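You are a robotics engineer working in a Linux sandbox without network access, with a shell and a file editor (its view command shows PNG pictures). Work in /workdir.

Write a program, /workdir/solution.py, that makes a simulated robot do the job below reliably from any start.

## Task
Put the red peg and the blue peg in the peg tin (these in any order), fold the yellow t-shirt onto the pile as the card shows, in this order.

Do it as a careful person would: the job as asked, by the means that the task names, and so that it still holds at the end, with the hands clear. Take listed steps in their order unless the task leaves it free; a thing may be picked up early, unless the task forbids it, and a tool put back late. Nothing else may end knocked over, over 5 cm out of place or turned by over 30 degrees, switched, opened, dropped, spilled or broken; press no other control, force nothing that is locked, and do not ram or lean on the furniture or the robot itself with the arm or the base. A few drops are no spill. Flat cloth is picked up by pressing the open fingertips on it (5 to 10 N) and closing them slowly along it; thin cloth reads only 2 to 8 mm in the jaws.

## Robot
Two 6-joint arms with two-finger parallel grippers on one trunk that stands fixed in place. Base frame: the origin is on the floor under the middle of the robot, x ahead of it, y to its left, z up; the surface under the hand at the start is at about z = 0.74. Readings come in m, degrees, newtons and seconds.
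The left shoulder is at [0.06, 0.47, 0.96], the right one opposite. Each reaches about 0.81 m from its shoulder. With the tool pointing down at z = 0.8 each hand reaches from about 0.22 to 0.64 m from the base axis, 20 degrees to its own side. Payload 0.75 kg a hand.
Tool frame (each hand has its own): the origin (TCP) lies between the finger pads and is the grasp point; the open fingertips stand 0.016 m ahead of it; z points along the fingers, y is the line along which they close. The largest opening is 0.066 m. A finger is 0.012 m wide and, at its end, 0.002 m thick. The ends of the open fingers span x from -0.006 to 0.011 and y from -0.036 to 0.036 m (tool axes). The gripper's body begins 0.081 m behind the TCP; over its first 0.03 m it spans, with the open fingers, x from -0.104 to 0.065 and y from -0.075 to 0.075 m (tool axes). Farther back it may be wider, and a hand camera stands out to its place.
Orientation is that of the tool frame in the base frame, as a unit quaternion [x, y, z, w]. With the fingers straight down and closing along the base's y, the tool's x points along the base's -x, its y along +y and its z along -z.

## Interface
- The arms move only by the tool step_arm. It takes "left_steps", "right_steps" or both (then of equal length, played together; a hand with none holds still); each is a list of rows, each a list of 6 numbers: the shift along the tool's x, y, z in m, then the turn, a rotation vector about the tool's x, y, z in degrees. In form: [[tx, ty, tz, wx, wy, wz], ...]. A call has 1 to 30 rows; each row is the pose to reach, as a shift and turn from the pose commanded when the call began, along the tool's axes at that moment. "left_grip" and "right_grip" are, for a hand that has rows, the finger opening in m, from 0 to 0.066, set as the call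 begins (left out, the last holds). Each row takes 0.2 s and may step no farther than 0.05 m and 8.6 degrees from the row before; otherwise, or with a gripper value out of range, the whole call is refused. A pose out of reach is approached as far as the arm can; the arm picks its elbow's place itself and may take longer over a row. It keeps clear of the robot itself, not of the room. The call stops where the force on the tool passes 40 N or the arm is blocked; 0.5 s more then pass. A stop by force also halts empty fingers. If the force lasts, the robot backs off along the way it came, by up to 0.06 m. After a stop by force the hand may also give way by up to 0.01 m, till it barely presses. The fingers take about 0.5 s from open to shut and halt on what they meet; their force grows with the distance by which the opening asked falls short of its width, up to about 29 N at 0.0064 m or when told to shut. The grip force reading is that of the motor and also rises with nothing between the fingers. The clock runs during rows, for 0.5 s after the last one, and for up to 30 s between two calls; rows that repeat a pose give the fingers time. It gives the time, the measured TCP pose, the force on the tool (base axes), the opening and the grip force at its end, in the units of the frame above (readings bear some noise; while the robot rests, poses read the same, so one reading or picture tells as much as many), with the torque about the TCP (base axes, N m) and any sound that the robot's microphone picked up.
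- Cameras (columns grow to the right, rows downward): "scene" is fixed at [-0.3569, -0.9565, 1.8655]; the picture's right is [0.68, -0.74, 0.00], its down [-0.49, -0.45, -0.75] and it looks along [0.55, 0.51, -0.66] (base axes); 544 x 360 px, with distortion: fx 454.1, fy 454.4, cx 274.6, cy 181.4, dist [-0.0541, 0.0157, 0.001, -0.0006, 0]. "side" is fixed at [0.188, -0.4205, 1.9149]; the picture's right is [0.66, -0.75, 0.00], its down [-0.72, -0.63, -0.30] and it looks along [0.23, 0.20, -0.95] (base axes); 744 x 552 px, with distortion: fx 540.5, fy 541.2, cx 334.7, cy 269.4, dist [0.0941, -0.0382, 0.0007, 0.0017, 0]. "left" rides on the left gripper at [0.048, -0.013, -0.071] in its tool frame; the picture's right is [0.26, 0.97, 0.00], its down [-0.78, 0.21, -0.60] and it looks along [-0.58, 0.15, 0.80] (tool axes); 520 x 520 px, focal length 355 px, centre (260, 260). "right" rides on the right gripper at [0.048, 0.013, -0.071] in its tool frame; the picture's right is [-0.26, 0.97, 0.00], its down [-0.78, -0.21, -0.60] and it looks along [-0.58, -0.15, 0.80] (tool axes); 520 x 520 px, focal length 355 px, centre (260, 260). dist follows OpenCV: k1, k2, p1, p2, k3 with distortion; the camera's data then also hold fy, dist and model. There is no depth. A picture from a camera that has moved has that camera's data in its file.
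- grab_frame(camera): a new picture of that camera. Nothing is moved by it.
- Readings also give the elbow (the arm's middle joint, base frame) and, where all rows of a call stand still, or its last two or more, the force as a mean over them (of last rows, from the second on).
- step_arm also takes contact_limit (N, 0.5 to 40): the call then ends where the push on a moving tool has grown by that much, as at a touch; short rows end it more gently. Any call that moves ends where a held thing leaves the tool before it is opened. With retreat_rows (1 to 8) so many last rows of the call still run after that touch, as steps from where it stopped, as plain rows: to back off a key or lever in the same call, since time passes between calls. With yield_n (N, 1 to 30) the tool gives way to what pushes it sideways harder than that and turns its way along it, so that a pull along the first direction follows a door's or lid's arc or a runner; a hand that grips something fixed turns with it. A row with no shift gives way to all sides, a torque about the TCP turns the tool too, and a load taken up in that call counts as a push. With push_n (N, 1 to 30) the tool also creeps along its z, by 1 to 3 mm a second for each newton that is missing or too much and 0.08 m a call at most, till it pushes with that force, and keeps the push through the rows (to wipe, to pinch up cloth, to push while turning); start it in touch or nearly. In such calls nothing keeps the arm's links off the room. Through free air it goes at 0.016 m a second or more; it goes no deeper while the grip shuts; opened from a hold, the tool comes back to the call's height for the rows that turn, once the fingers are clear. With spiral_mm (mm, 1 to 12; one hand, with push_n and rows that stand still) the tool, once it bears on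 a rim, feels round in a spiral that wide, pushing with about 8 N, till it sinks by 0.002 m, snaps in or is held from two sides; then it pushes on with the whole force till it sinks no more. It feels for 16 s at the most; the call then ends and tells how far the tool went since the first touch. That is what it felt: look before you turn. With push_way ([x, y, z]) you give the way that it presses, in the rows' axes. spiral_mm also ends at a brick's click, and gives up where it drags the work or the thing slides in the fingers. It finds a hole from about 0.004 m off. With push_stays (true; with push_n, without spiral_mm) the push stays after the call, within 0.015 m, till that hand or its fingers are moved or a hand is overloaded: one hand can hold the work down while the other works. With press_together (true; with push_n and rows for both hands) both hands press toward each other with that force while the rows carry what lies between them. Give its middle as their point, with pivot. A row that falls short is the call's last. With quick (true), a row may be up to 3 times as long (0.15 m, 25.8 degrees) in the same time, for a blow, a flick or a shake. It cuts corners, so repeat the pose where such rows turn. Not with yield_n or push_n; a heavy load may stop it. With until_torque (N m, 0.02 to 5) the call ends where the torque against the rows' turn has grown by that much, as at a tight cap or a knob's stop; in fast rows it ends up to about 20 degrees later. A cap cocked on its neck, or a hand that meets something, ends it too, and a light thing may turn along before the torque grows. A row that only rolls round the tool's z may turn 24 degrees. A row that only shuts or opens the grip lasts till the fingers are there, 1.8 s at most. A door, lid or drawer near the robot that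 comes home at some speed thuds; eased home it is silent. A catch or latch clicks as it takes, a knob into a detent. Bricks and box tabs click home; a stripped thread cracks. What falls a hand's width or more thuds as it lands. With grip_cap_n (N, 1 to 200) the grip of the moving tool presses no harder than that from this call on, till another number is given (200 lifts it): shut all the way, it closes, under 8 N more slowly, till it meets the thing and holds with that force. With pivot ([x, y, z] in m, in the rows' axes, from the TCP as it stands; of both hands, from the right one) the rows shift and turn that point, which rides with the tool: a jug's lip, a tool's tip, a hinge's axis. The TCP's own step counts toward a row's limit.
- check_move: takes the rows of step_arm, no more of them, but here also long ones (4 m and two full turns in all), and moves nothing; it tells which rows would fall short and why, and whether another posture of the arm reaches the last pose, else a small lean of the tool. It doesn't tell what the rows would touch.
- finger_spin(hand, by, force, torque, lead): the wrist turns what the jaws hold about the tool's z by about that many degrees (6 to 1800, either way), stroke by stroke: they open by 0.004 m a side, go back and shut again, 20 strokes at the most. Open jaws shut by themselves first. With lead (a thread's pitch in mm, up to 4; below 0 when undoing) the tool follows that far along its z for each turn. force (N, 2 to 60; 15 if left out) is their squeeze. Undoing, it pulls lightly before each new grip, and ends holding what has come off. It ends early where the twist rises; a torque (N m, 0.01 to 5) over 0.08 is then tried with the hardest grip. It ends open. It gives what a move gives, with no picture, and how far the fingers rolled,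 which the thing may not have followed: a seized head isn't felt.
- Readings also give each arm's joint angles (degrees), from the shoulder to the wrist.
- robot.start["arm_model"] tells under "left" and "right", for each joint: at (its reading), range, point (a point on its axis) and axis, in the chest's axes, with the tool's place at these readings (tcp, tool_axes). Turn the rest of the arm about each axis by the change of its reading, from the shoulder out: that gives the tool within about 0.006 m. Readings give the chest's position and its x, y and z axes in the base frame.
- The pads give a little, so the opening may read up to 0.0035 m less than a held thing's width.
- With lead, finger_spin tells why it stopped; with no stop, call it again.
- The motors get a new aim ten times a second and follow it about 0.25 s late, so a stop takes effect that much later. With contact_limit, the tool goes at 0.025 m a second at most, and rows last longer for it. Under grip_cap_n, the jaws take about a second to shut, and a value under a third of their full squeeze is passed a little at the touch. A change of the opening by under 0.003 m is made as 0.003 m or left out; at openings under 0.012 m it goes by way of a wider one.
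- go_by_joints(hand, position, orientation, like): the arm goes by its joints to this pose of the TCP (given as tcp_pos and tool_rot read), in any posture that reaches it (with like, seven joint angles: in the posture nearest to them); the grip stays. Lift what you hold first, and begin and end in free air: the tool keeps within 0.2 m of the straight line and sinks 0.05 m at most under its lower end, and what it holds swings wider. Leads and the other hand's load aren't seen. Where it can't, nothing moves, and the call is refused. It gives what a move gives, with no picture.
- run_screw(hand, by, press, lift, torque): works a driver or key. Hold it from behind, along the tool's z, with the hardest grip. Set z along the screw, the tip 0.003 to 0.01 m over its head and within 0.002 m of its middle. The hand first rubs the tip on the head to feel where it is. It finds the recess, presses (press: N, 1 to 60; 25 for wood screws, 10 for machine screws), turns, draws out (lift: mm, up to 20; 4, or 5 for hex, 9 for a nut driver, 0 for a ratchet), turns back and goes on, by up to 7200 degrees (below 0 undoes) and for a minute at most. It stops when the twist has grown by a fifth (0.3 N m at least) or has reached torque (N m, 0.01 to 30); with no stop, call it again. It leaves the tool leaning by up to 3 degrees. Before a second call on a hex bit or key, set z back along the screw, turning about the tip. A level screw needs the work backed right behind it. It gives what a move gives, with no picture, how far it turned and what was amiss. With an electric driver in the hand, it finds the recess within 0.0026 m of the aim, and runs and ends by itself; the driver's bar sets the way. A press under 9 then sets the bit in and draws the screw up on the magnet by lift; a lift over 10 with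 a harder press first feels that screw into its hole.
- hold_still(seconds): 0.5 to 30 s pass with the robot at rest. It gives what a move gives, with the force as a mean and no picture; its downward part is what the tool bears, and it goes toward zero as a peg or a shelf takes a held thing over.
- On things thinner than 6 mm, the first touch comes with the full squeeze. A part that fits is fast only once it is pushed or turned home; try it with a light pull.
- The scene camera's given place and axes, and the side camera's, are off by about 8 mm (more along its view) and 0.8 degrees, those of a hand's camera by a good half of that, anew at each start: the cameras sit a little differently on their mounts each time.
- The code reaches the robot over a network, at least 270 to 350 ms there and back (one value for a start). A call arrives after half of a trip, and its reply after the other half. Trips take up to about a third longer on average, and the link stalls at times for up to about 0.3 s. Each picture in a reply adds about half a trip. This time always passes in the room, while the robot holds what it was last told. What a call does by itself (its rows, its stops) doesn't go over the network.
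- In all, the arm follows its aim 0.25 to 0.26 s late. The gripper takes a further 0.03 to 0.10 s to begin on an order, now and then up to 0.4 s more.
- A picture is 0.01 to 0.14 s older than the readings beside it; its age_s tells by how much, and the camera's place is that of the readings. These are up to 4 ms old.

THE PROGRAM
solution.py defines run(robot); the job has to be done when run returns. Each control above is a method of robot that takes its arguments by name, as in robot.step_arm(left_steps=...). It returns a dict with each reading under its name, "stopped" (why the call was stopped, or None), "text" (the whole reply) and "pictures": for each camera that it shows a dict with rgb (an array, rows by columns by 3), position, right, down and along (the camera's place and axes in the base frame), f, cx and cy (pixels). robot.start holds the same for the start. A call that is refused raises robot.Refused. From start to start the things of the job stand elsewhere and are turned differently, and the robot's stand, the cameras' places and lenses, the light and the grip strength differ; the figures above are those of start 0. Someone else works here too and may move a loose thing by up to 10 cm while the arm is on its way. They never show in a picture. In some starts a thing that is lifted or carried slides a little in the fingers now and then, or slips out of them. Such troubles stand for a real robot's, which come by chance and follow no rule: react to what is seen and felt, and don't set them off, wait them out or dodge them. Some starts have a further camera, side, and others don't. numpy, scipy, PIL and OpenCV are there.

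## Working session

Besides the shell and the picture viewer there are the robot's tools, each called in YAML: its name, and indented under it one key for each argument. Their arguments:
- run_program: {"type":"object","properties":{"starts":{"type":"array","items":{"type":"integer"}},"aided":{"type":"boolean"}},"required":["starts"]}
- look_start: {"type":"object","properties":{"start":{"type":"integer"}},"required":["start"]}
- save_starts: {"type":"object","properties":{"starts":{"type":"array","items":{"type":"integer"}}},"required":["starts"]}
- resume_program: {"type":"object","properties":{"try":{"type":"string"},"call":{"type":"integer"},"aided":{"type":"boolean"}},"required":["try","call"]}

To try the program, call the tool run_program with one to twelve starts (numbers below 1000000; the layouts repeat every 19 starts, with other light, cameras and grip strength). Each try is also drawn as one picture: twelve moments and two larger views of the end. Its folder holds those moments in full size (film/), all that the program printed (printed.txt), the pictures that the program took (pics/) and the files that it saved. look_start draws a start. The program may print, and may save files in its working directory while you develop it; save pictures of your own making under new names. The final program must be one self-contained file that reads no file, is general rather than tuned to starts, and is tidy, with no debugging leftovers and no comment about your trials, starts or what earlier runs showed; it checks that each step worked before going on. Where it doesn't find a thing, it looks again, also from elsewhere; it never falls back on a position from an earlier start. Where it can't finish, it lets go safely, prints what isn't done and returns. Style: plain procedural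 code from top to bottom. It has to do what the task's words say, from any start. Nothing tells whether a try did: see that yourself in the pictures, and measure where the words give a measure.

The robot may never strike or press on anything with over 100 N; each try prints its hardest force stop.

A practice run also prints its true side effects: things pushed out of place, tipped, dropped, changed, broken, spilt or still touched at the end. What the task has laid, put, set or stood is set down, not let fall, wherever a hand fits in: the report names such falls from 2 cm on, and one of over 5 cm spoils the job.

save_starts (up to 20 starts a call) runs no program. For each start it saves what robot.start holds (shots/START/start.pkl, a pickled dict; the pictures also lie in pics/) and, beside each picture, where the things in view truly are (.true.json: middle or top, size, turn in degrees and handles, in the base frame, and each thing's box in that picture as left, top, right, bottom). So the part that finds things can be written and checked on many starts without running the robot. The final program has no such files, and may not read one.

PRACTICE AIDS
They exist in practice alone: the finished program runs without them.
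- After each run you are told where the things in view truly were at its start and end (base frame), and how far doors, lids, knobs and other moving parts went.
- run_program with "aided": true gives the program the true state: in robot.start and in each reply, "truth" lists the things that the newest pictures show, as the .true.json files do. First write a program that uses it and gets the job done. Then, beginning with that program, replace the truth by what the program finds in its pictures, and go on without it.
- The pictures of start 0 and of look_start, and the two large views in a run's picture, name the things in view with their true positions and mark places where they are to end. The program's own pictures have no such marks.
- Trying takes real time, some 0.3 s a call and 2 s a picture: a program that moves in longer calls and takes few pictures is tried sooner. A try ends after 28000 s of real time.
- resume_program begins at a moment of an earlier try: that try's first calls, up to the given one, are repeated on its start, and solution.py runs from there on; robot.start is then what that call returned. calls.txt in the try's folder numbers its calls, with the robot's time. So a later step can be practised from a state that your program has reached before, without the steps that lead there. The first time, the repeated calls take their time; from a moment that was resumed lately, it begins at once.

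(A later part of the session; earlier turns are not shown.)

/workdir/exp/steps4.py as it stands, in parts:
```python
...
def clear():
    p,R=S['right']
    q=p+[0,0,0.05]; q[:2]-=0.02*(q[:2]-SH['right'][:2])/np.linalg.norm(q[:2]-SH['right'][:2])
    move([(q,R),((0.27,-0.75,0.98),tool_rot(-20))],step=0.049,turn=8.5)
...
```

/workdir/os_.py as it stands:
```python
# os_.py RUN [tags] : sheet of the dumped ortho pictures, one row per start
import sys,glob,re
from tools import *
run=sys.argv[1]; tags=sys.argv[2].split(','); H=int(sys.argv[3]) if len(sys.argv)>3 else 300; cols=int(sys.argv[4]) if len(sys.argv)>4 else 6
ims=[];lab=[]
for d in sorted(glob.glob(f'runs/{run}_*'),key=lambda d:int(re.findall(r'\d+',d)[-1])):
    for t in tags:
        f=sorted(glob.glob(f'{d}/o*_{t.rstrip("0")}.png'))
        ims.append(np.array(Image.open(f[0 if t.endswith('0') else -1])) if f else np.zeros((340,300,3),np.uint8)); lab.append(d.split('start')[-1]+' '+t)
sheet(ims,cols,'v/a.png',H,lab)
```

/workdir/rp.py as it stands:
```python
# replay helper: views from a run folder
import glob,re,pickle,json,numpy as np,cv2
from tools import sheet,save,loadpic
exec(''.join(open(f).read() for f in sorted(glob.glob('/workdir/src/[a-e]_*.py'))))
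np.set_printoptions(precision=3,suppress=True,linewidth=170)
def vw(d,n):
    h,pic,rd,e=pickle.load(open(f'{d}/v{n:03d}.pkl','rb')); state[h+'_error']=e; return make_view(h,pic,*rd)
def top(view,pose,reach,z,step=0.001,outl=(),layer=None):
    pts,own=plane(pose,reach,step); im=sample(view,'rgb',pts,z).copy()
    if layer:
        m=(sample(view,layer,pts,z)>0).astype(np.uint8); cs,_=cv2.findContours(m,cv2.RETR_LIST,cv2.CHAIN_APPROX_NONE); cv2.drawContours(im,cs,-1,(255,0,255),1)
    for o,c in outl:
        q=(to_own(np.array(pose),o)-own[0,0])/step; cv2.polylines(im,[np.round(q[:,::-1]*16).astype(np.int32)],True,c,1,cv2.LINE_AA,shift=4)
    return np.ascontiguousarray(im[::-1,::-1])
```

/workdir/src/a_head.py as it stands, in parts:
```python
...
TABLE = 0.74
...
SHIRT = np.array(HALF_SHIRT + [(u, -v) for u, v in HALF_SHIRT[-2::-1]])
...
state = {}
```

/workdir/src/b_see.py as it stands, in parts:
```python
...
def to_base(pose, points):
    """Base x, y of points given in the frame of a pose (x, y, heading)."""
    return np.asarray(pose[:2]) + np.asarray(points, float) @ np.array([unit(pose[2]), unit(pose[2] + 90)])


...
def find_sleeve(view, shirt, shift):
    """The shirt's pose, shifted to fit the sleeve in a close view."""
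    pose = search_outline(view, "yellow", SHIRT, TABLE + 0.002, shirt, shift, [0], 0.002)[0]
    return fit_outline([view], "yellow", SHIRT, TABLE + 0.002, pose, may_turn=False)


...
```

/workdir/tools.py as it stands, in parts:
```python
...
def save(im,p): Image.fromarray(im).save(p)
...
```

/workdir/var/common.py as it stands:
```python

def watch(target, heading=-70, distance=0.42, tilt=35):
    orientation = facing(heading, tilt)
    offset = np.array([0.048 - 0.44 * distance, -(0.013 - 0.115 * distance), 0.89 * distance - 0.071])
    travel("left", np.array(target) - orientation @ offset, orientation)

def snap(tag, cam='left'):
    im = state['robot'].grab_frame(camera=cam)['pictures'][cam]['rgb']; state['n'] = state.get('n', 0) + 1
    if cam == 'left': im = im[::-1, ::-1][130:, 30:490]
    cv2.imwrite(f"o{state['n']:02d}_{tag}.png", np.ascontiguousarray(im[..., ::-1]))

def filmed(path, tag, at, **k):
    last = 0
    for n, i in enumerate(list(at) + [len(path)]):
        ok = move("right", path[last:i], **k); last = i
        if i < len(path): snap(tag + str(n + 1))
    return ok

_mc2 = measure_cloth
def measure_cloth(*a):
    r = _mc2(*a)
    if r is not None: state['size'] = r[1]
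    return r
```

run_program:
  starts: [458,477,496,515,534,553,572,591,610,629,648,667]

```text
start 458: the program ran to its end; ended at 150 s after 83 calls; force stops 0; side effects: none; picture: runs/016_start458/film.png
truly, at the start (base frame, m): red peg middle [0.291, 0.068, 0.748], turned -33.0 degrees; wash tin top [0.445, 0.12, 0.744], turned -90.0 degrees; blue peg middle [0.454, 0.281, 0.748], turned 5.0 degrees; yellow t-shirt middle [0.481, -0.229, 0.742], its own corners (two of the hem, then the upper outer ends) [[0.259, -0.408, 0.742], [0.241, -0.075, 0.742], [0.583, 0.029, 0.743], [0.609, -0.476, 0.743]], the middle of its top edge [0.684, -0.219, 0.742], 100% lying open; peg tin middle [0.445, 0.12, 0.757], turned -90.0 degrees
truly, at the end (base frame, m): red peg middle [0.291, 0.068, 0.748], turned -33.0 degrees; wash tin top [0.445, 0.12, 0.744], turned -90.0 degrees; blue peg middle [0.454, 0.281, 0.748], turned 5.0 degrees; yellow t-shirt middle [0.369, -0.646, 0.797], its own corners (two of the hem, then the upper outer ends) [[0.419, -0.518, 0.77], [0.408, -0.663, 0.783], [0.39, -0.602, 0.795], [0.402, -0.675, 0.803]], the middle of its top edge [0.459, -0.64, 0.787], 27% lying open; folded blue t-shirt middle [0.379, -0.637, 0.771], turned -93.0 degrees; folded green t-shirt middle [0.389, -0.636, 0.75], turned -96.0 degrees; peg tin middle [0.445, 0.12, 0.757], turned -90.0 degrees

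start 477: the program ran to its end; ended at 146 s after 83 calls; force stops 0; side effects: none; picture: runs/016_start477/film.png
truly, at the start (base frame, m): red peg middle [0.291, 0.068, 0.748], turned -33.0 degrees; wash tin top [0.445, 0.12, 0.744], turned -90.0 degrees; blue peg middle [0.454, 0.281, 0.748], turned 5.0 degrees; yellow t-shirt middle [0.481, -0.23, 0.742], its own corners (two of the hem, then the upper outer ends) [[0.259, -0.408, 0.742], [0.241, -0.076, 0.742], [0.583, 0.028, 0.743], [0.609, -0.476, 0.743]], the middle of its top edge [0.684, -0.219, 0.742], 100% lying open; peg tin middle [0.445, 0.12, 0.757], turned -90.0 degrees
truly, at the end (base frame, m): red peg middle [0.291, 0.068, 0.748], turned -33.0 degrees; wash tin top [0.445, 0.12, 0.744], turned -90.0 degrees; blue peg middle [0.454, 0.281, 0.748], turned 5.0 degrees; yellow t-shirt middle [0.376, -0.636, 0.796], its own corners (two of the hem, then the upper outer ends) [[0.485, -0.593, 0.789], [0.485, -0.69, 0.795], [0.409, -0.607, 0.786], [0.423, -0.648, 0.793]], the middle of its top edge [0.468, -0.658, 0.8], 25% lying open; folded blue t-shirt middle [0.379, -0.651, 0.771], turned -94.0 degrees; folded green t-shirt middle [0.389, -0.641, 0.75], turned -96.0 degrees; peg tin middle [0.445, 0.12, 0.757], turned -90.0 degrees

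start 496: the program ran to its end; ended at 155 s after 83 calls; force stops 0; side effects: none; picture: runs/016_start496/film.png
truly, at the start (base frame, m): red peg middle [0.291, 0.068, 0.748], turned -33.0 degrees; wash tin top [0.445, 0.12, 0.744], turned -90.0 degrees; blue peg middle [0.454, 0.281, 0.748], turned 5.0 degrees; yellow t-shirt middle [0.481, -0.23, 0.742], its own corners (two of the hem, then the upper outer ends) [[0.259, -0.408, 0.742], [0.241, -0.076, 0.742], [0.583, 0.028, 0.743], [0.609, -0.476, 0.743]], the middle of its top edge [0.684, -0.219, 0.742], 100% lying open; peg tin middle [0.445, 0.12, 0.757], turned -90.0 degrees
truly, at the end (base frame, m): red peg middle [0.291, 0.068, 0.748], turned -33.0 degrees; wash tin top [0.445, 0.12, 0.744], turned -90.0 degrees; blue peg middle [0.454, 0.281, 0.748], turned 5.0 degrees; yellow t-shirt middle [0.372, -0.638, 0.797], its own corners (two of the hem, then the upper outer ends) [[0.395, -0.524, 0.777], [0.413, -0.659, 0.783], [0.4, -0.597, 0.795], [0.407, -0.655, 0.802]], the middle of its top edge [0.462, -0.64, 0.784], 26% lying open; folded blue t-shirt middle [0.379, -0.646, 0.771], turned -93.0 degrees; folded green t-shirt middle [0.389, -0.639, 0.75], turned -96.0 degrees; peg tin middle [0.445, 0.12, 0.757], turned -90.0 degrees

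start 515: the program ran to its end; ended at 188 s after 99 calls; force stops 0; side effects: none; picture: runs/016_start515/film.png
truly, at the start (base frame, m): red peg middle [0.291, 0.068, 0.748], turned -33.0 degrees; wash tin top [0.445, 0.12, 0.744], turned -90.0 degrees; blue peg middle [0.454, 0.281, 0.748], turned 5.0 degrees; yellow t-shirt middle [0.481, -0.23, 0.742], its own corners (two of the hem, then the upper outer ends) [[0.259, -0.408, 0.742], [0.241, -0.076, 0.742], [0.583, 0.028, 0.743], [0.609, -0.476, 0.743]], the middle of its top edge [0.684, -0.219, 0.742], 100% lying open; peg tin middle [0.445, 0.12, 0.757], turned -90.0 degrees
truly, at the end (base frame, m): red peg middle [0.291, 0.068, 0.748], turned -33.0 degrees; wash tin top [0.445, 0.12, 0.744], turned -90.0 degrees; blue peg middle [0.454, 0.281, 0.748], turned 5.0 degrees; yellow t-shirt middle [0.363, -0.642, 0.795], its own corners (two of the hem, then the upper outer ends) [[0.502, -0.545, 0.782], [0.449, -0.686, 0.791], [0.36, -0.588, 0.79], [0.357, -0.641, 0.791]], the middle of its top edge [0.469, -0.634, 0.793], 29% lying open; folded blue t-shirt middle [0.379, -0.637, 0.771], turned -93.0 degrees; folded green t-shirt middle [0.389, -0.637, 0.75], turned -96.0 degrees; peg tin middle [0.445, 0.12, 0.757], turned -90.0 degrees

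start 534: the program ran to its end; ended at 178 s after 99 calls; force stops 0; side effects: none; picture: runs/016_start534/film.png
truly, at the start (base frame, m): red peg middle [0.291, 0.068, 0.748], turned -33.0 degrees; wash tin top [0.445, 0.12, 0.744], turned -90.0 degrees; blue peg middle [0.454, 0.281, 0.748], turned 5.0 degrees; yellow t-shirt middle [0.481, -0.23, 0.742], its own corners (two of the hem, then the upper outer ends) [[0.259, -0.408, 0.742], [0.241, -0.076, 0.742], [0.583, 0.028, 0.743], [0.609, -0.476, 0.743]], the middle of its top edge [0.684, -0.219, 0.742], 100% lying open; peg tin middle [0.445, 0.12, 0.757], turned -90.0 degrees
truly, at the end (base frame, m): red peg middle [0.291, 0.068, 0.748], turned -33.0 degrees; wash tin top [0.445, 0.12, 0.744], turned -90.0 degrees; blue peg middle [0.454, 0.281, 0.748], turned 5.0 degrees; yellow t-shirt middle [0.383, -0.569, 0.784], its own corners (two of the hem, then the upper outer ends) [[0.454, -0.408, 0.744], [0.32, -0.458, 0.742], [0.421, -0.592, 0.783], [0.404, -0.62, 0.8]], the middle of its top edge [0.498, -0.643, 0.78], 39% lying open; folded blue t-shirt middle [0.379, -0.639, 0.771], turned -93.0 degrees; folded green t-shirt middle [0.389, -0.637, 0.75], turned -96.0 degrees; peg tin middle [0.445, 0.12, 0.757], turned -90.0 degrees

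start 553: the program ran to its end; ended at 185 s after 99 calls; force stops 0; side effects: none; picture: runs/016_start553/film.png
truly, at the start (base frame, m): red peg middle [0.291, 0.068, 0.748], turned -33.0 degrees; wash tin top [0.445, 0.12, 0.744], turned -90.0 degrees; blue peg middle [0.454, 0.281, 0.748], turned 5.0 degrees; yellow t-shirt middle [0.481, -0.23, 0.742], its own corners (two of the hem, then the upper outer ends) [[0.259, -0.408, 0.742], [0.241, -0.076, 0.742], [0.583, 0.028, 0.743], [0.609, -0.476, 0.743]], the middle of its top edge [0.684, -0.219, 0.742], 100% lying open; peg tin middle [0.445, 0.12, 0.757], turned -90.0 degrees
truly, at the end (base frame, m): red peg middle [0.291, 0.068, 0.748], turned -33.0 degrees; wash tin top [0.445, 0.12, 0.744], turned -90.0 degrees; blue peg middle [0.454, 0.281, 0.748], turned 5.0 degrees; yellow t-shirt middle [0.366, -0.576, 0.784], its own corners (two of the hem, then the upper outer ends) [[0.455, -0.417, 0.747], [0.332, -0.532, 0.772], [0.407, -0.619, 0.788], [0.361, -0.577, 0.782]], the middle of its top edge [0.465, -0.634, 0.783], 29% lying open; folded blue t-shirt middle [0.38, -0.662, 0.771], turned -87.0 degrees; folded green t-shirt middle [0.389, -0.644, 0.75], turned -94.0 degrees; peg tin middle [0.445, 0.12, 0.757], turned -90.0 degrees

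start 572: the program ran to its end; ended at 180 s after 99 calls; force stops 0; side effects: none; picture: runs/016_start572/film.png
truly, at the start (base frame, m): red peg middle [0.291, 0.068, 0.748], turned -33.0 degrees; wash tin top [0.445, 0.12, 0.744], turned -90.0 degrees; blue peg middle [0.454, 0.281, 0.748], turned 5.0 degrees; yellow t-shirt middle [0.481, -0.23, 0.742], its own corners (two of the hem, then the upper outer ends) [[0.259, -0.408, 0.742], [0.241, -0.076, 0.742], [0.583, 0.028, 0.743], [0.609, -0.476, 0.743]], the middle of its top edge [0.684, -0.219, 0.742], 100% lying open; peg tin middle [0.445, 0.12, 0.757], turned -90.0 degrees
truly, at the end (base frame, m): red peg middle [0.291, 0.068, 0.748], turned -33.0 degrees; wash tin top [0.445, 0.12, 0.744], turned -90.0 degrees; blue peg middle [0.454, 0.281, 0.748], turned 5.0 degrees; yellow t-shirt middle [0.363, -0.64, 0.797], its own corners (two of the hem, then the upper outer ends) [[0.496, -0.583, 0.783], [0.452, -0.664, 0.783], [0.371, -0.584, 0.792], [0.331, -0.704, 0.807]], the middle of its top edge [0.475, -0.628, 0.787], 25% lying open; folded blue t-shirt middle [0.379, -0.637, 0.771], turned -93.0 degrees; folded green t-shirt middle [0.389, -0.637, 0.75], turned -96.0 degrees; peg tin middle [0.445, 0.12, 0.757], turned -90.0 degrees

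start 591: the program ran to its end; ended at 191 s after 99 calls; force stops 0; side effects: none; picture: runs/016_start591/film.png
truly, at the start (base frame, m): red peg middle [0.291, 0.068, 0.748], turned -33.0 degrees; wash tin top [0.445, 0.12, 0.744], turned -90.0 degrees; blue peg middle [0.454, 0.281, 0.748], turned 5.0 degrees; yellow t-shirt middle [0.481, -0.23, 0.742], its own corners (two of the hem, then the upper outer ends) [[0.259, -0.408, 0.742], [0.241, -0.076, 0.742], [0.583, 0.028, 0.743], [0.609, -0.476, 0.743]], the middle of its top edge [0.684, -0.219, 0.742], 100% lying open; peg tin middle [0.445, 0.12, 0.757], turned -90.0 degrees
truly, at the end (base frame, m): red peg middle [0.291, 0.068, 0.748], turned -33.0 degrees; wash tin top [0.445, 0.12, 0.744], turned -90.0 degrees; blue peg middle [0.454, 0.281, 0.748], turned 5.0 degrees; yellow t-shirt middle [0.378, -0.58, 0.786], its own corners (two of the hem, then the upper outer ends) [[0.452, -0.417, 0.746], [0.295, -0.466, 0.742], [0.42, -0.605, 0.782], [0.397, -0.628, 0.791]], the middle of its top edge [0.499, -0.638, 0.78], 38% lying open; folded blue t-shirt middle [0.379, -0.637, 0.771], turned -93.0 degrees; folded green t-shirt middle [0.389, -0.637, 0.75], turned -96.0 degrees; peg tin middle [0.445, 0.12, 0.757], turned -90.0 degrees

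start 610: the program ran to its end; ended at 181 s after 99 calls; force stops 0; side effects: none; picture: runs/016_start610/film.png
truly, at the start (base frame, m): red peg middle [0.291, 0.068, 0.748], turned -33.0 degrees; wash tin top [0.445, 0.12, 0.744], turned -90.0 degrees; blue peg middle [0.454, 0.281, 0.748], turned 5.0 degrees; yellow t-shirt middle [0.481, -0.23, 0.742], its own corners (two of the hem, then the upper outer ends) [[0.259, -0.408, 0.742], [0.241, -0.076, 0.742], [0.583, 0.028, 0.743], [0.609, -0.476, 0.743]], the middle of its top edge [0.684, -0.219, 0.742], 100% lying open; peg tin middle [0.445, 0.12, 0.757], turned -90.0 degrees
truly, at the end (base frame, m): red peg middle [0.291, 0.068, 0.748], turned -33.0 degrees; wash tin top [0.445, 0.12, 0.744], turned -90.0 degrees; blue peg middle [0.454, 0.281, 0.748], turned 5.0 degrees; yellow t-shirt middle [0.36, -0.646, 0.795], its own corners (two of the hem, then the upper outer ends) [[0.496, -0.523, 0.763], [0.453, -0.681, 0.791], [0.353, -0.584, 0.792], [0.345, -0.677, 0.795]], the middle of its top edge [0.467, -0.641, 0.791], 28% lying open; folded blue t-shirt middle [0.379, -0.637, 0.771], turned -93.0 degrees; folded green t-shirt middle [0.389, -0.637, 0.75], turned -96.0 degrees; peg tin middle [0.445, 0.12, 0.757], turned -90.0 degrees

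start 629: the program ran to its end; ended at 154 s after 83 calls; force stops 0; side effects: none; picture: runs/016_start629/film.png
truly, at the start (base frame, m): red peg middle [0.291, 0.068, 0.748], turned -33.0 degrees; wash tin top [0.445, 0.12, 0.744], turned -90.0 degrees; blue peg middle [0.454, 0.281, 0.748], turned 5.0 degrees; yellow t-shirt middle [0.481, -0.23, 0.742], its own corners (two of the hem, then the upper outer ends) [[0.259, -0.408, 0.742], [0.241, -0.076, 0.742], [0.583, 0.028, 0.743], [0.609, -0.476, 0.743]], the middle of its top edge [0.684, -0.219, 0.742], 100% lying open; peg tin middle [0.445, 0.12, 0.757], turned -90.0 degrees
truly, at the end (base frame, m): red peg middle [0.291, 0.068, 0.748], turned -33.0 degrees; wash tin top [0.445, 0.12, 0.744], turned -90.0 degrees; blue peg middle [0.454, 0.281, 0.748], turned 5.0 degrees; yellow t-shirt middle [0.387, -0.57, 0.783], its own corners (two of the hem, then the upper outer ends) [[0.357, -0.545, 0.75], [0.374, -0.672, 0.783], [0.398, -0.525, 0.77], [0.425, -0.498, 0.752]], the middle of its top edge [0.451, -0.448, 0.743], 26% lying open; folded blue t-shirt middle [0.379, -0.658, 0.771], turned -94.0 degrees; folded green t-shirt middle [0.389, -0.645, 0.75], turned -96.0 degrees; peg tin middle [0.445, 0.12, 0.757], turned -90.0 degrees

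start 648: the program ran to its end; ended at 149 s after 83 calls; force stops 0; side effects: none; picture: runs/016_start648/film.png
truly, at the start (base frame, m): red peg middle [0.291, 0.068, 0.748], turned -33.0 degrees; wash tin top [0.445, 0.12, 0.744], turned -90.0 degrees; blue peg middle [0.454, 0.281, 0.748], turned 5.0 degrees; yellow t-shirt middle [0.481, -0.23, 0.742], its own corners (two of the hem, then the upper outer ends) [[0.259, -0.408, 0.742], [0.241, -0.076, 0.742], [0.583, 0.028, 0.743], [0.609, -0.476, 0.743]], the middle of its top edge [0.684, -0.219, 0.742], 100% lying open; peg tin middle [0.445, 0.12, 0.757], turned -90.0 degrees
truly, at the end (base frame, m): red peg middle [0.291, 0.068, 0.748], turned -33.0 degrees; wash tin top [0.445, 0.12, 0.744], turned -90.0 degrees; blue peg middle [0.454, 0.281, 0.748], turned 5.0 degrees; yellow t-shirt middle [0.374, -0.647, 0.795], its own corners (two of the hem, then the upper outer ends) [[0.38, -0.549, 0.765], [0.364, -0.683, 0.783], [0.388, -0.612, 0.788], [0.43, -0.649, 0.795]], the middle of its top edge [0.469, -0.653, 0.794], 27% lying open; folded blue t-shirt middle [0.379, -0.641, 0.771], turned -94.0 degrees; folded green t-shirt middle [0.389, -0.637, 0.75], turned -96.0 degrees; peg tin middle [0.445, 0.12, 0.757], turned -90.0 degrees

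start 667: the program ran to its end; ended at 158 s after 83 calls; force stops 0; side effects: none; picture: runs/016_start667/film.png
truly, at the start (base frame, m): red peg middle [0.291, 0.068, 0.748], turned -33.0 degrees; wash tin top [0.445, 0.12, 0.744], turned -90.0 degrees; blue peg middle [0.454, 0.281, 0.748], turned 5.0 degrees; yellow t-shirt middle [0.481, -0.23, 0.742], its own corners (two of the hem, then the upper outer ends) [[0.259, -0.408, 0.742], [0.241, -0.076, 0.742], [0.583, 0.028, 0.743], [0.609, -0.476, 0.743]], the middle of its top edge [0.684, -0.219, 0.742], 100% lying open; peg tin middle [0.445, 0.12, 0.757], turned -90.0 degrees
truly, at the end (base frame, m): red peg middle [0.291, 0.068, 0.748], turned -33.0 degrees; wash tin top [0.445, 0.12, 0.744], turned -90.0 degrees; blue peg middle [0.454, 0.281, 0.748], turned 5.0 degrees; yellow t-shirt middle [0.365, -0.638, 0.793], its own corners (two of the hem, then the upper outer ends) [[0.433, -0.544, 0.742], [0.367, -0.649, 0.783], [0.38, -0.595, 0.788], [0.397, -0.67, 0.796]], the middle of its top edge [0.465, -0.642, 0.793], 28% lying open; folded blue t-shirt middle [0.379, -0.664, 0.771], turned -91.0 degrees; folded green t-shirt middle [0.389, -0.638, 0.75], turned -95.0 degrees; peg tin middle [0.445, 0.12, 0.757], turned -90.0 degrees
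```

```bash
cd /workdir; python3 os_.py 016 strip,packet0,final 250 12
```

```text
(no output)
```

View /workdir/v/a.png

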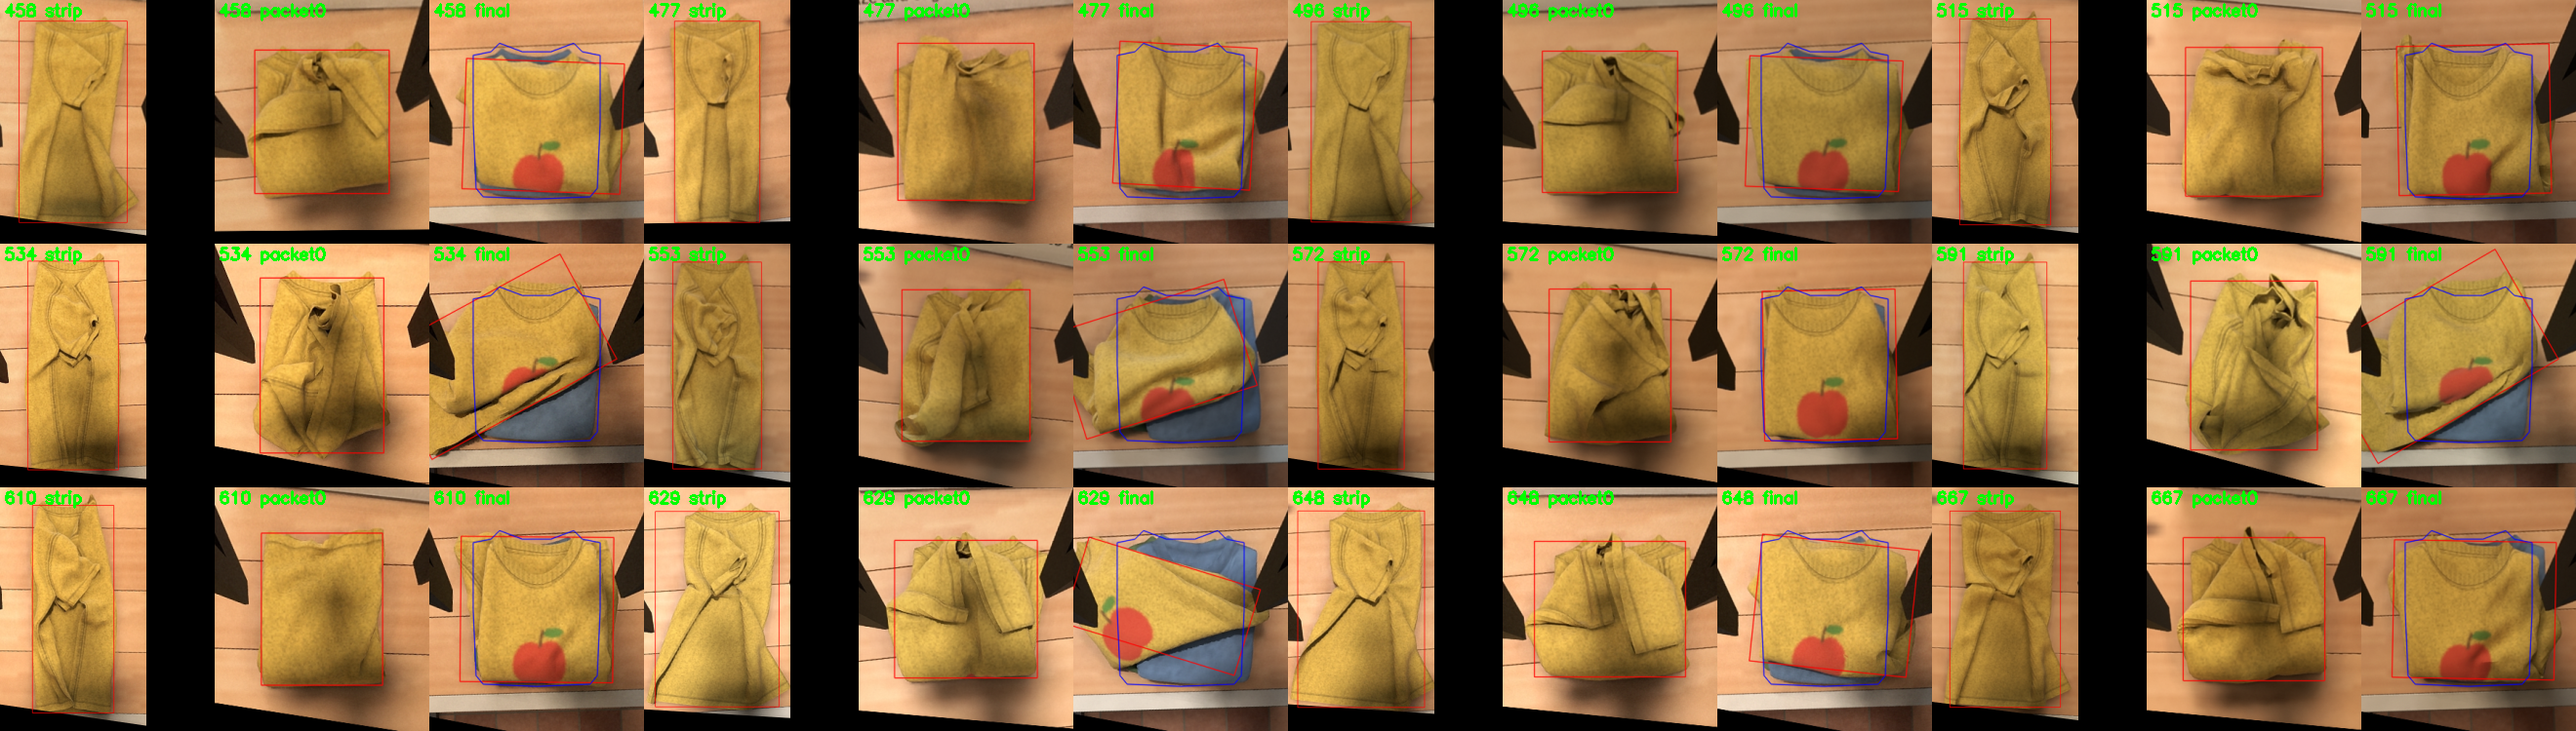

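```bash
cd /workdir && cat > os_.py <<'E'
# os_.py RUN tags [H] [cols] [starts] : sheet of the dumped pictures
import sys,glob,re
from tools import *
run=sys.argv[1]; tags=sys.argv[2].split(','); H=int(sys.argv[3]) if len(sys.argv)>3 else 300; cols=int(sys.argv[4]) if len(sys.argv)>4 else 6
only=sys.argv[5].split(',') if len(sys.argv)>5 else None
ims=[];lab=[]
for d in sorted([d for r in run.split(',') for d in glob.glob(f'runs/{r}_*')],key=lambda d:[int(x) for x in re.findall(r'\d+',d)]):
    if only and d.split('start')[-1] not in only: continue
    for t in tags:
        f=sorted(glob.glob(f'{d}/o*_{t.rstrip("0")}.png'))
        ims.append(np.array(Image.open(f[0 if t.endswith('0') else -1]).convert('RGB')) if f else np.zeros((340,100,3),np.uint8)); lab.append(d.split('start')[-1]+' '+t)
ims=[cv2.resize(i,(int(i.shape[1]*H/i.shape[0]),H),interpolation=cv2.INTER_AREA) for i in ims]
for i,l in zip(ims,lab): cv2.putText(i,l,(2,12),0,0.42,(0,255,0),1,cv2.LINE_AA)
rows=[np.hstack(ims[i:i+cols]) for i in range(0,len(ims),cols)]; W=max(r.shape[1] for r in rows)
Image.fromarray(np.vstack([np.pad(r,((0,0),(0,W-r.shape[1]),(0,0))) for r in rows])).save('v/a.png')
E
python3 os_.py 016 hem1,hem2,roll1,roll2,roll3 300 5 458,477,534,572,610
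```

```text
(no output)
```

View /workdir/v/a.png

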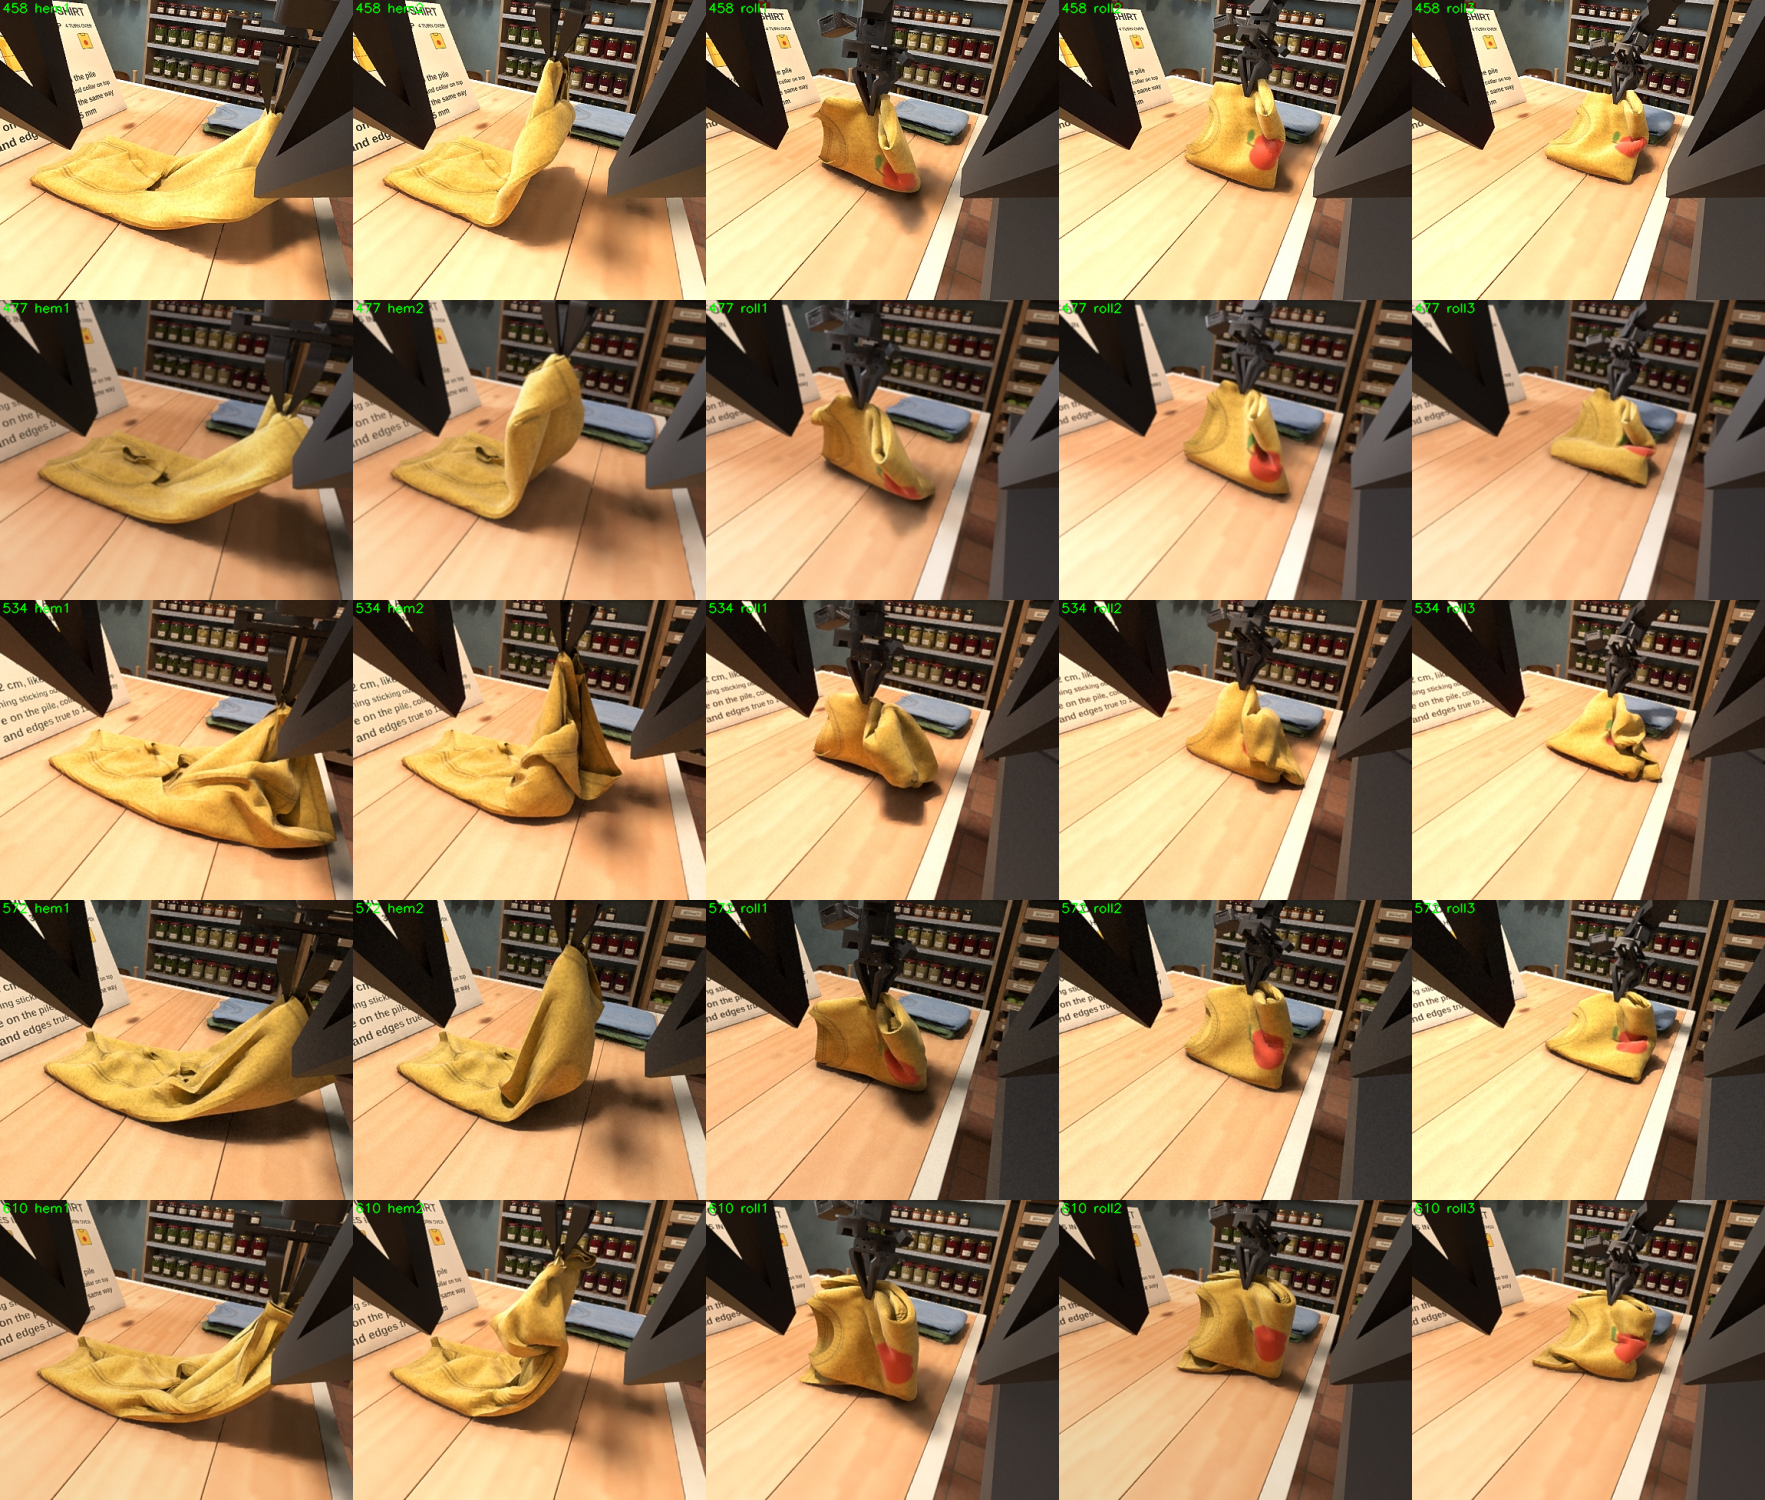

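```bash
cd /workdir; python3 os_.py 016 half,strip 400 6 515,534,553,572,591,610; grep -h "edge_offset\|find_sleeve\|find_shirt" runs/016_start572/log.txt runs/016_start534/log.txt | cut -c1-150
```

```text
6.4 #4 find_shirt(view) -> [ 0.261 -0.248  2.75 ]
10.4 #6 find_sleeve(view,[ 0.261 -0.248  2.75 ],0.0800) -> [ 0.253 -0.241  2.75 ]
16.8 #10 find_shirt(view) -> [ 0.261 -0.248  2.691]
26.7 #16 edge_offset(view,[ 0.297 -0.404  0.74 ],-87.3891,0.7420) -> 0.0010
43.0 #24 find_sleeve(view,[ 0.255 -0.239  2.611],0.0300) -> [ 0.204 -0.212  2.611]
59.8 #32 find_shirt(view,-0.0400) -> [ 0.247 -0.241  1.815]
70.7 #38 find_shirt(view,-0.0400) -> [ 0.247 -0.303 -0.102]
74.3 #40 edge_offset(view,[ 0.282 -0.136  0.74 ],89.8976,0.7420) -> 0.0040
91.0 #48 find_sleeve(view,[ 0.247 -0.303 -0.102],0.0300) -> [ 0.226 -0.313 -0.102]
115.1 #59 edge_offset(view,[ 0.26  -0.308  0.741],180.8976,0.7440) -> 0.0090
155.0 #83 edge_offset(view,[ 0.397 -0.168  0.741],85.4697,0.7480) -> -0.0010
6.3 #4 find_shirt(view) -> [ 0.258 -0.253  3.383]
10.3 #6 find_sleeve(view,[ 0.258 -0.253  3.383],0.0800) -> [ 0.249 -0.246  3.383]
16.5 #10 find_shirt(view) -> [ 0.258 -0.252  3.322]
26.2 #16 edge_offset(view,[ 0.299 -0.405  0.74 ],-87.5701,0.7420) -> 0.0010
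42.3 #24 find_sleeve(view,[ 0.257 -0.24   2.43 ],0.0300) -> [ 0.213 -0.216  2.43 ]
58.7 #32 find_shirt(view,-0.0400) -> [ 0.25  -0.243  1.978]
69.5 #38 find_shirt(view,-0.0400) -> [ 0.245 -0.303 -1.01 ]
72.9 #40 edge_offset(view,[ 0.283 -0.136  0.74 ],88.9904,0.7420) -> 0.0060
89.5 #48 find_sleeve(view,[ 0.245 -0.303 -1.01 ],0.0300) -> [ 0.223 -0.315 -1.01 ]
114.2 #59 edge_offset(view,[ 0.257 -0.297  0.741],176.9904,0.7440) -> 0.0090
153.4 #83 edge_offset(view,[ 0.422 -0.17   0.741],84.4714,0.7480) -> -0.0010
```

View /workdir/v/a.png

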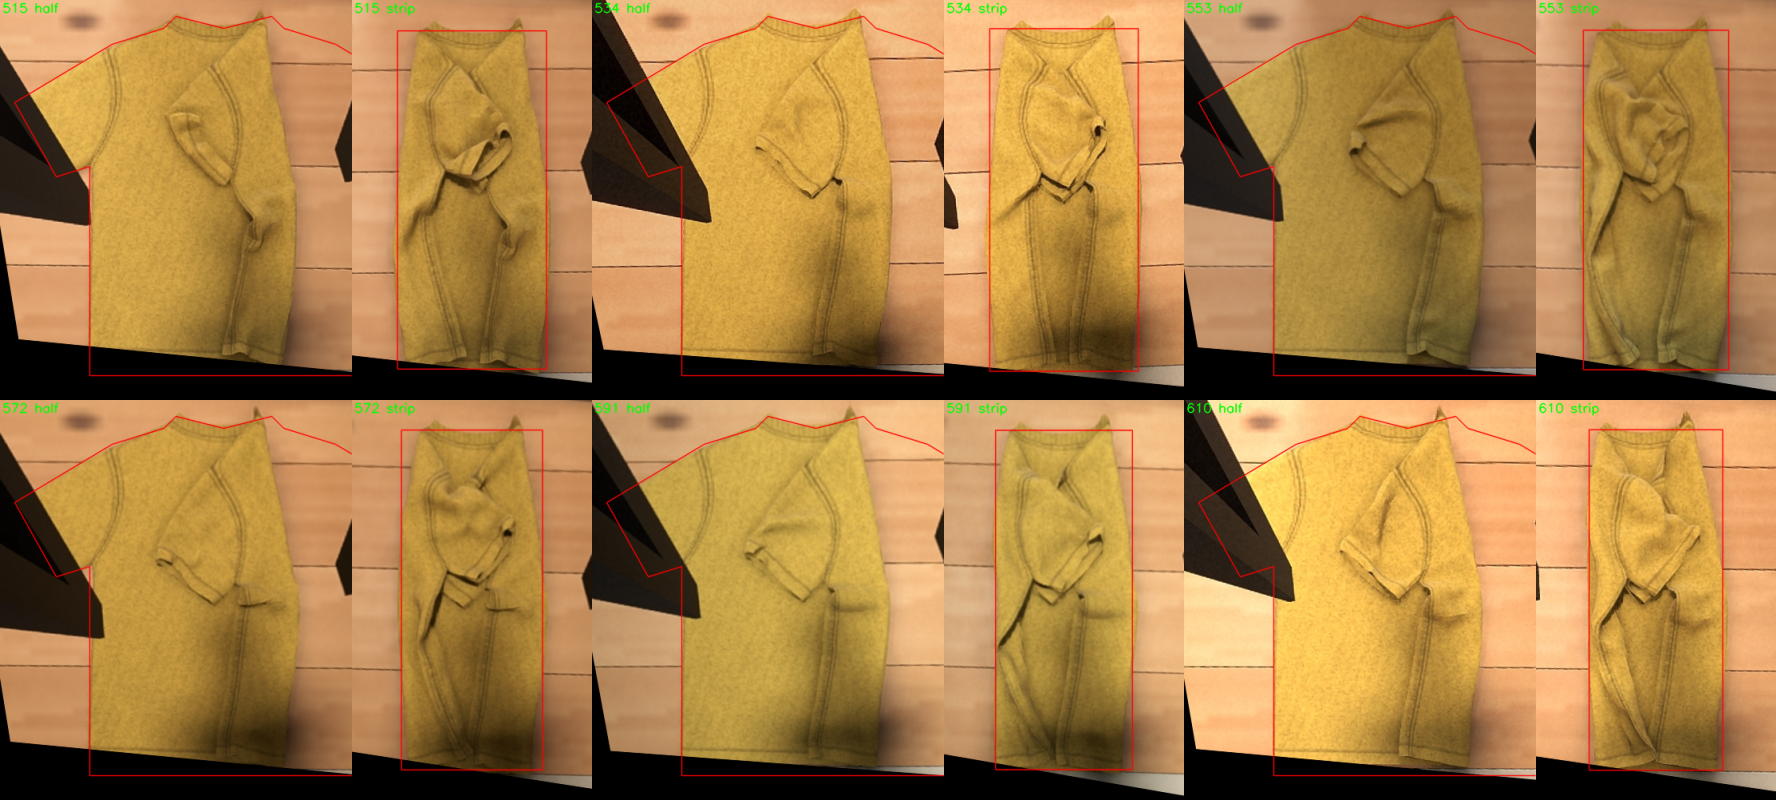

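```bash
cd /workdir && cat > t10.py <<'E'
from rp import *
ims=[]
for k,n,P in ((572,24,(0.255,-0.239,2.6)),(572,48,(0.247,-0.303,-0.1)),(534,24,(0.257,-0.24,2.43)),(534,48,(0.245,-0.303,-1))):
    state.clear(); v=vw(f'runs/016_start{k}',n); side=-1 if n==24 else 1
    s=find_sleeve(v,np.array(P),0.03)
    ims.append(top(v,(*to_base(P,(0.33,0.18*side)),P[2]),(0.13,0.13),TABLE+.003,0.0007,outl=[(to_base(P,SHIRT),(255,0,0)),(to_base(s,SHIRT),(0,0,255))]))
cv2.imwrite('v/a.png',np.hstack(ims)[...,::-1])
E
python3 t10.py
```

```text
(no output)
```

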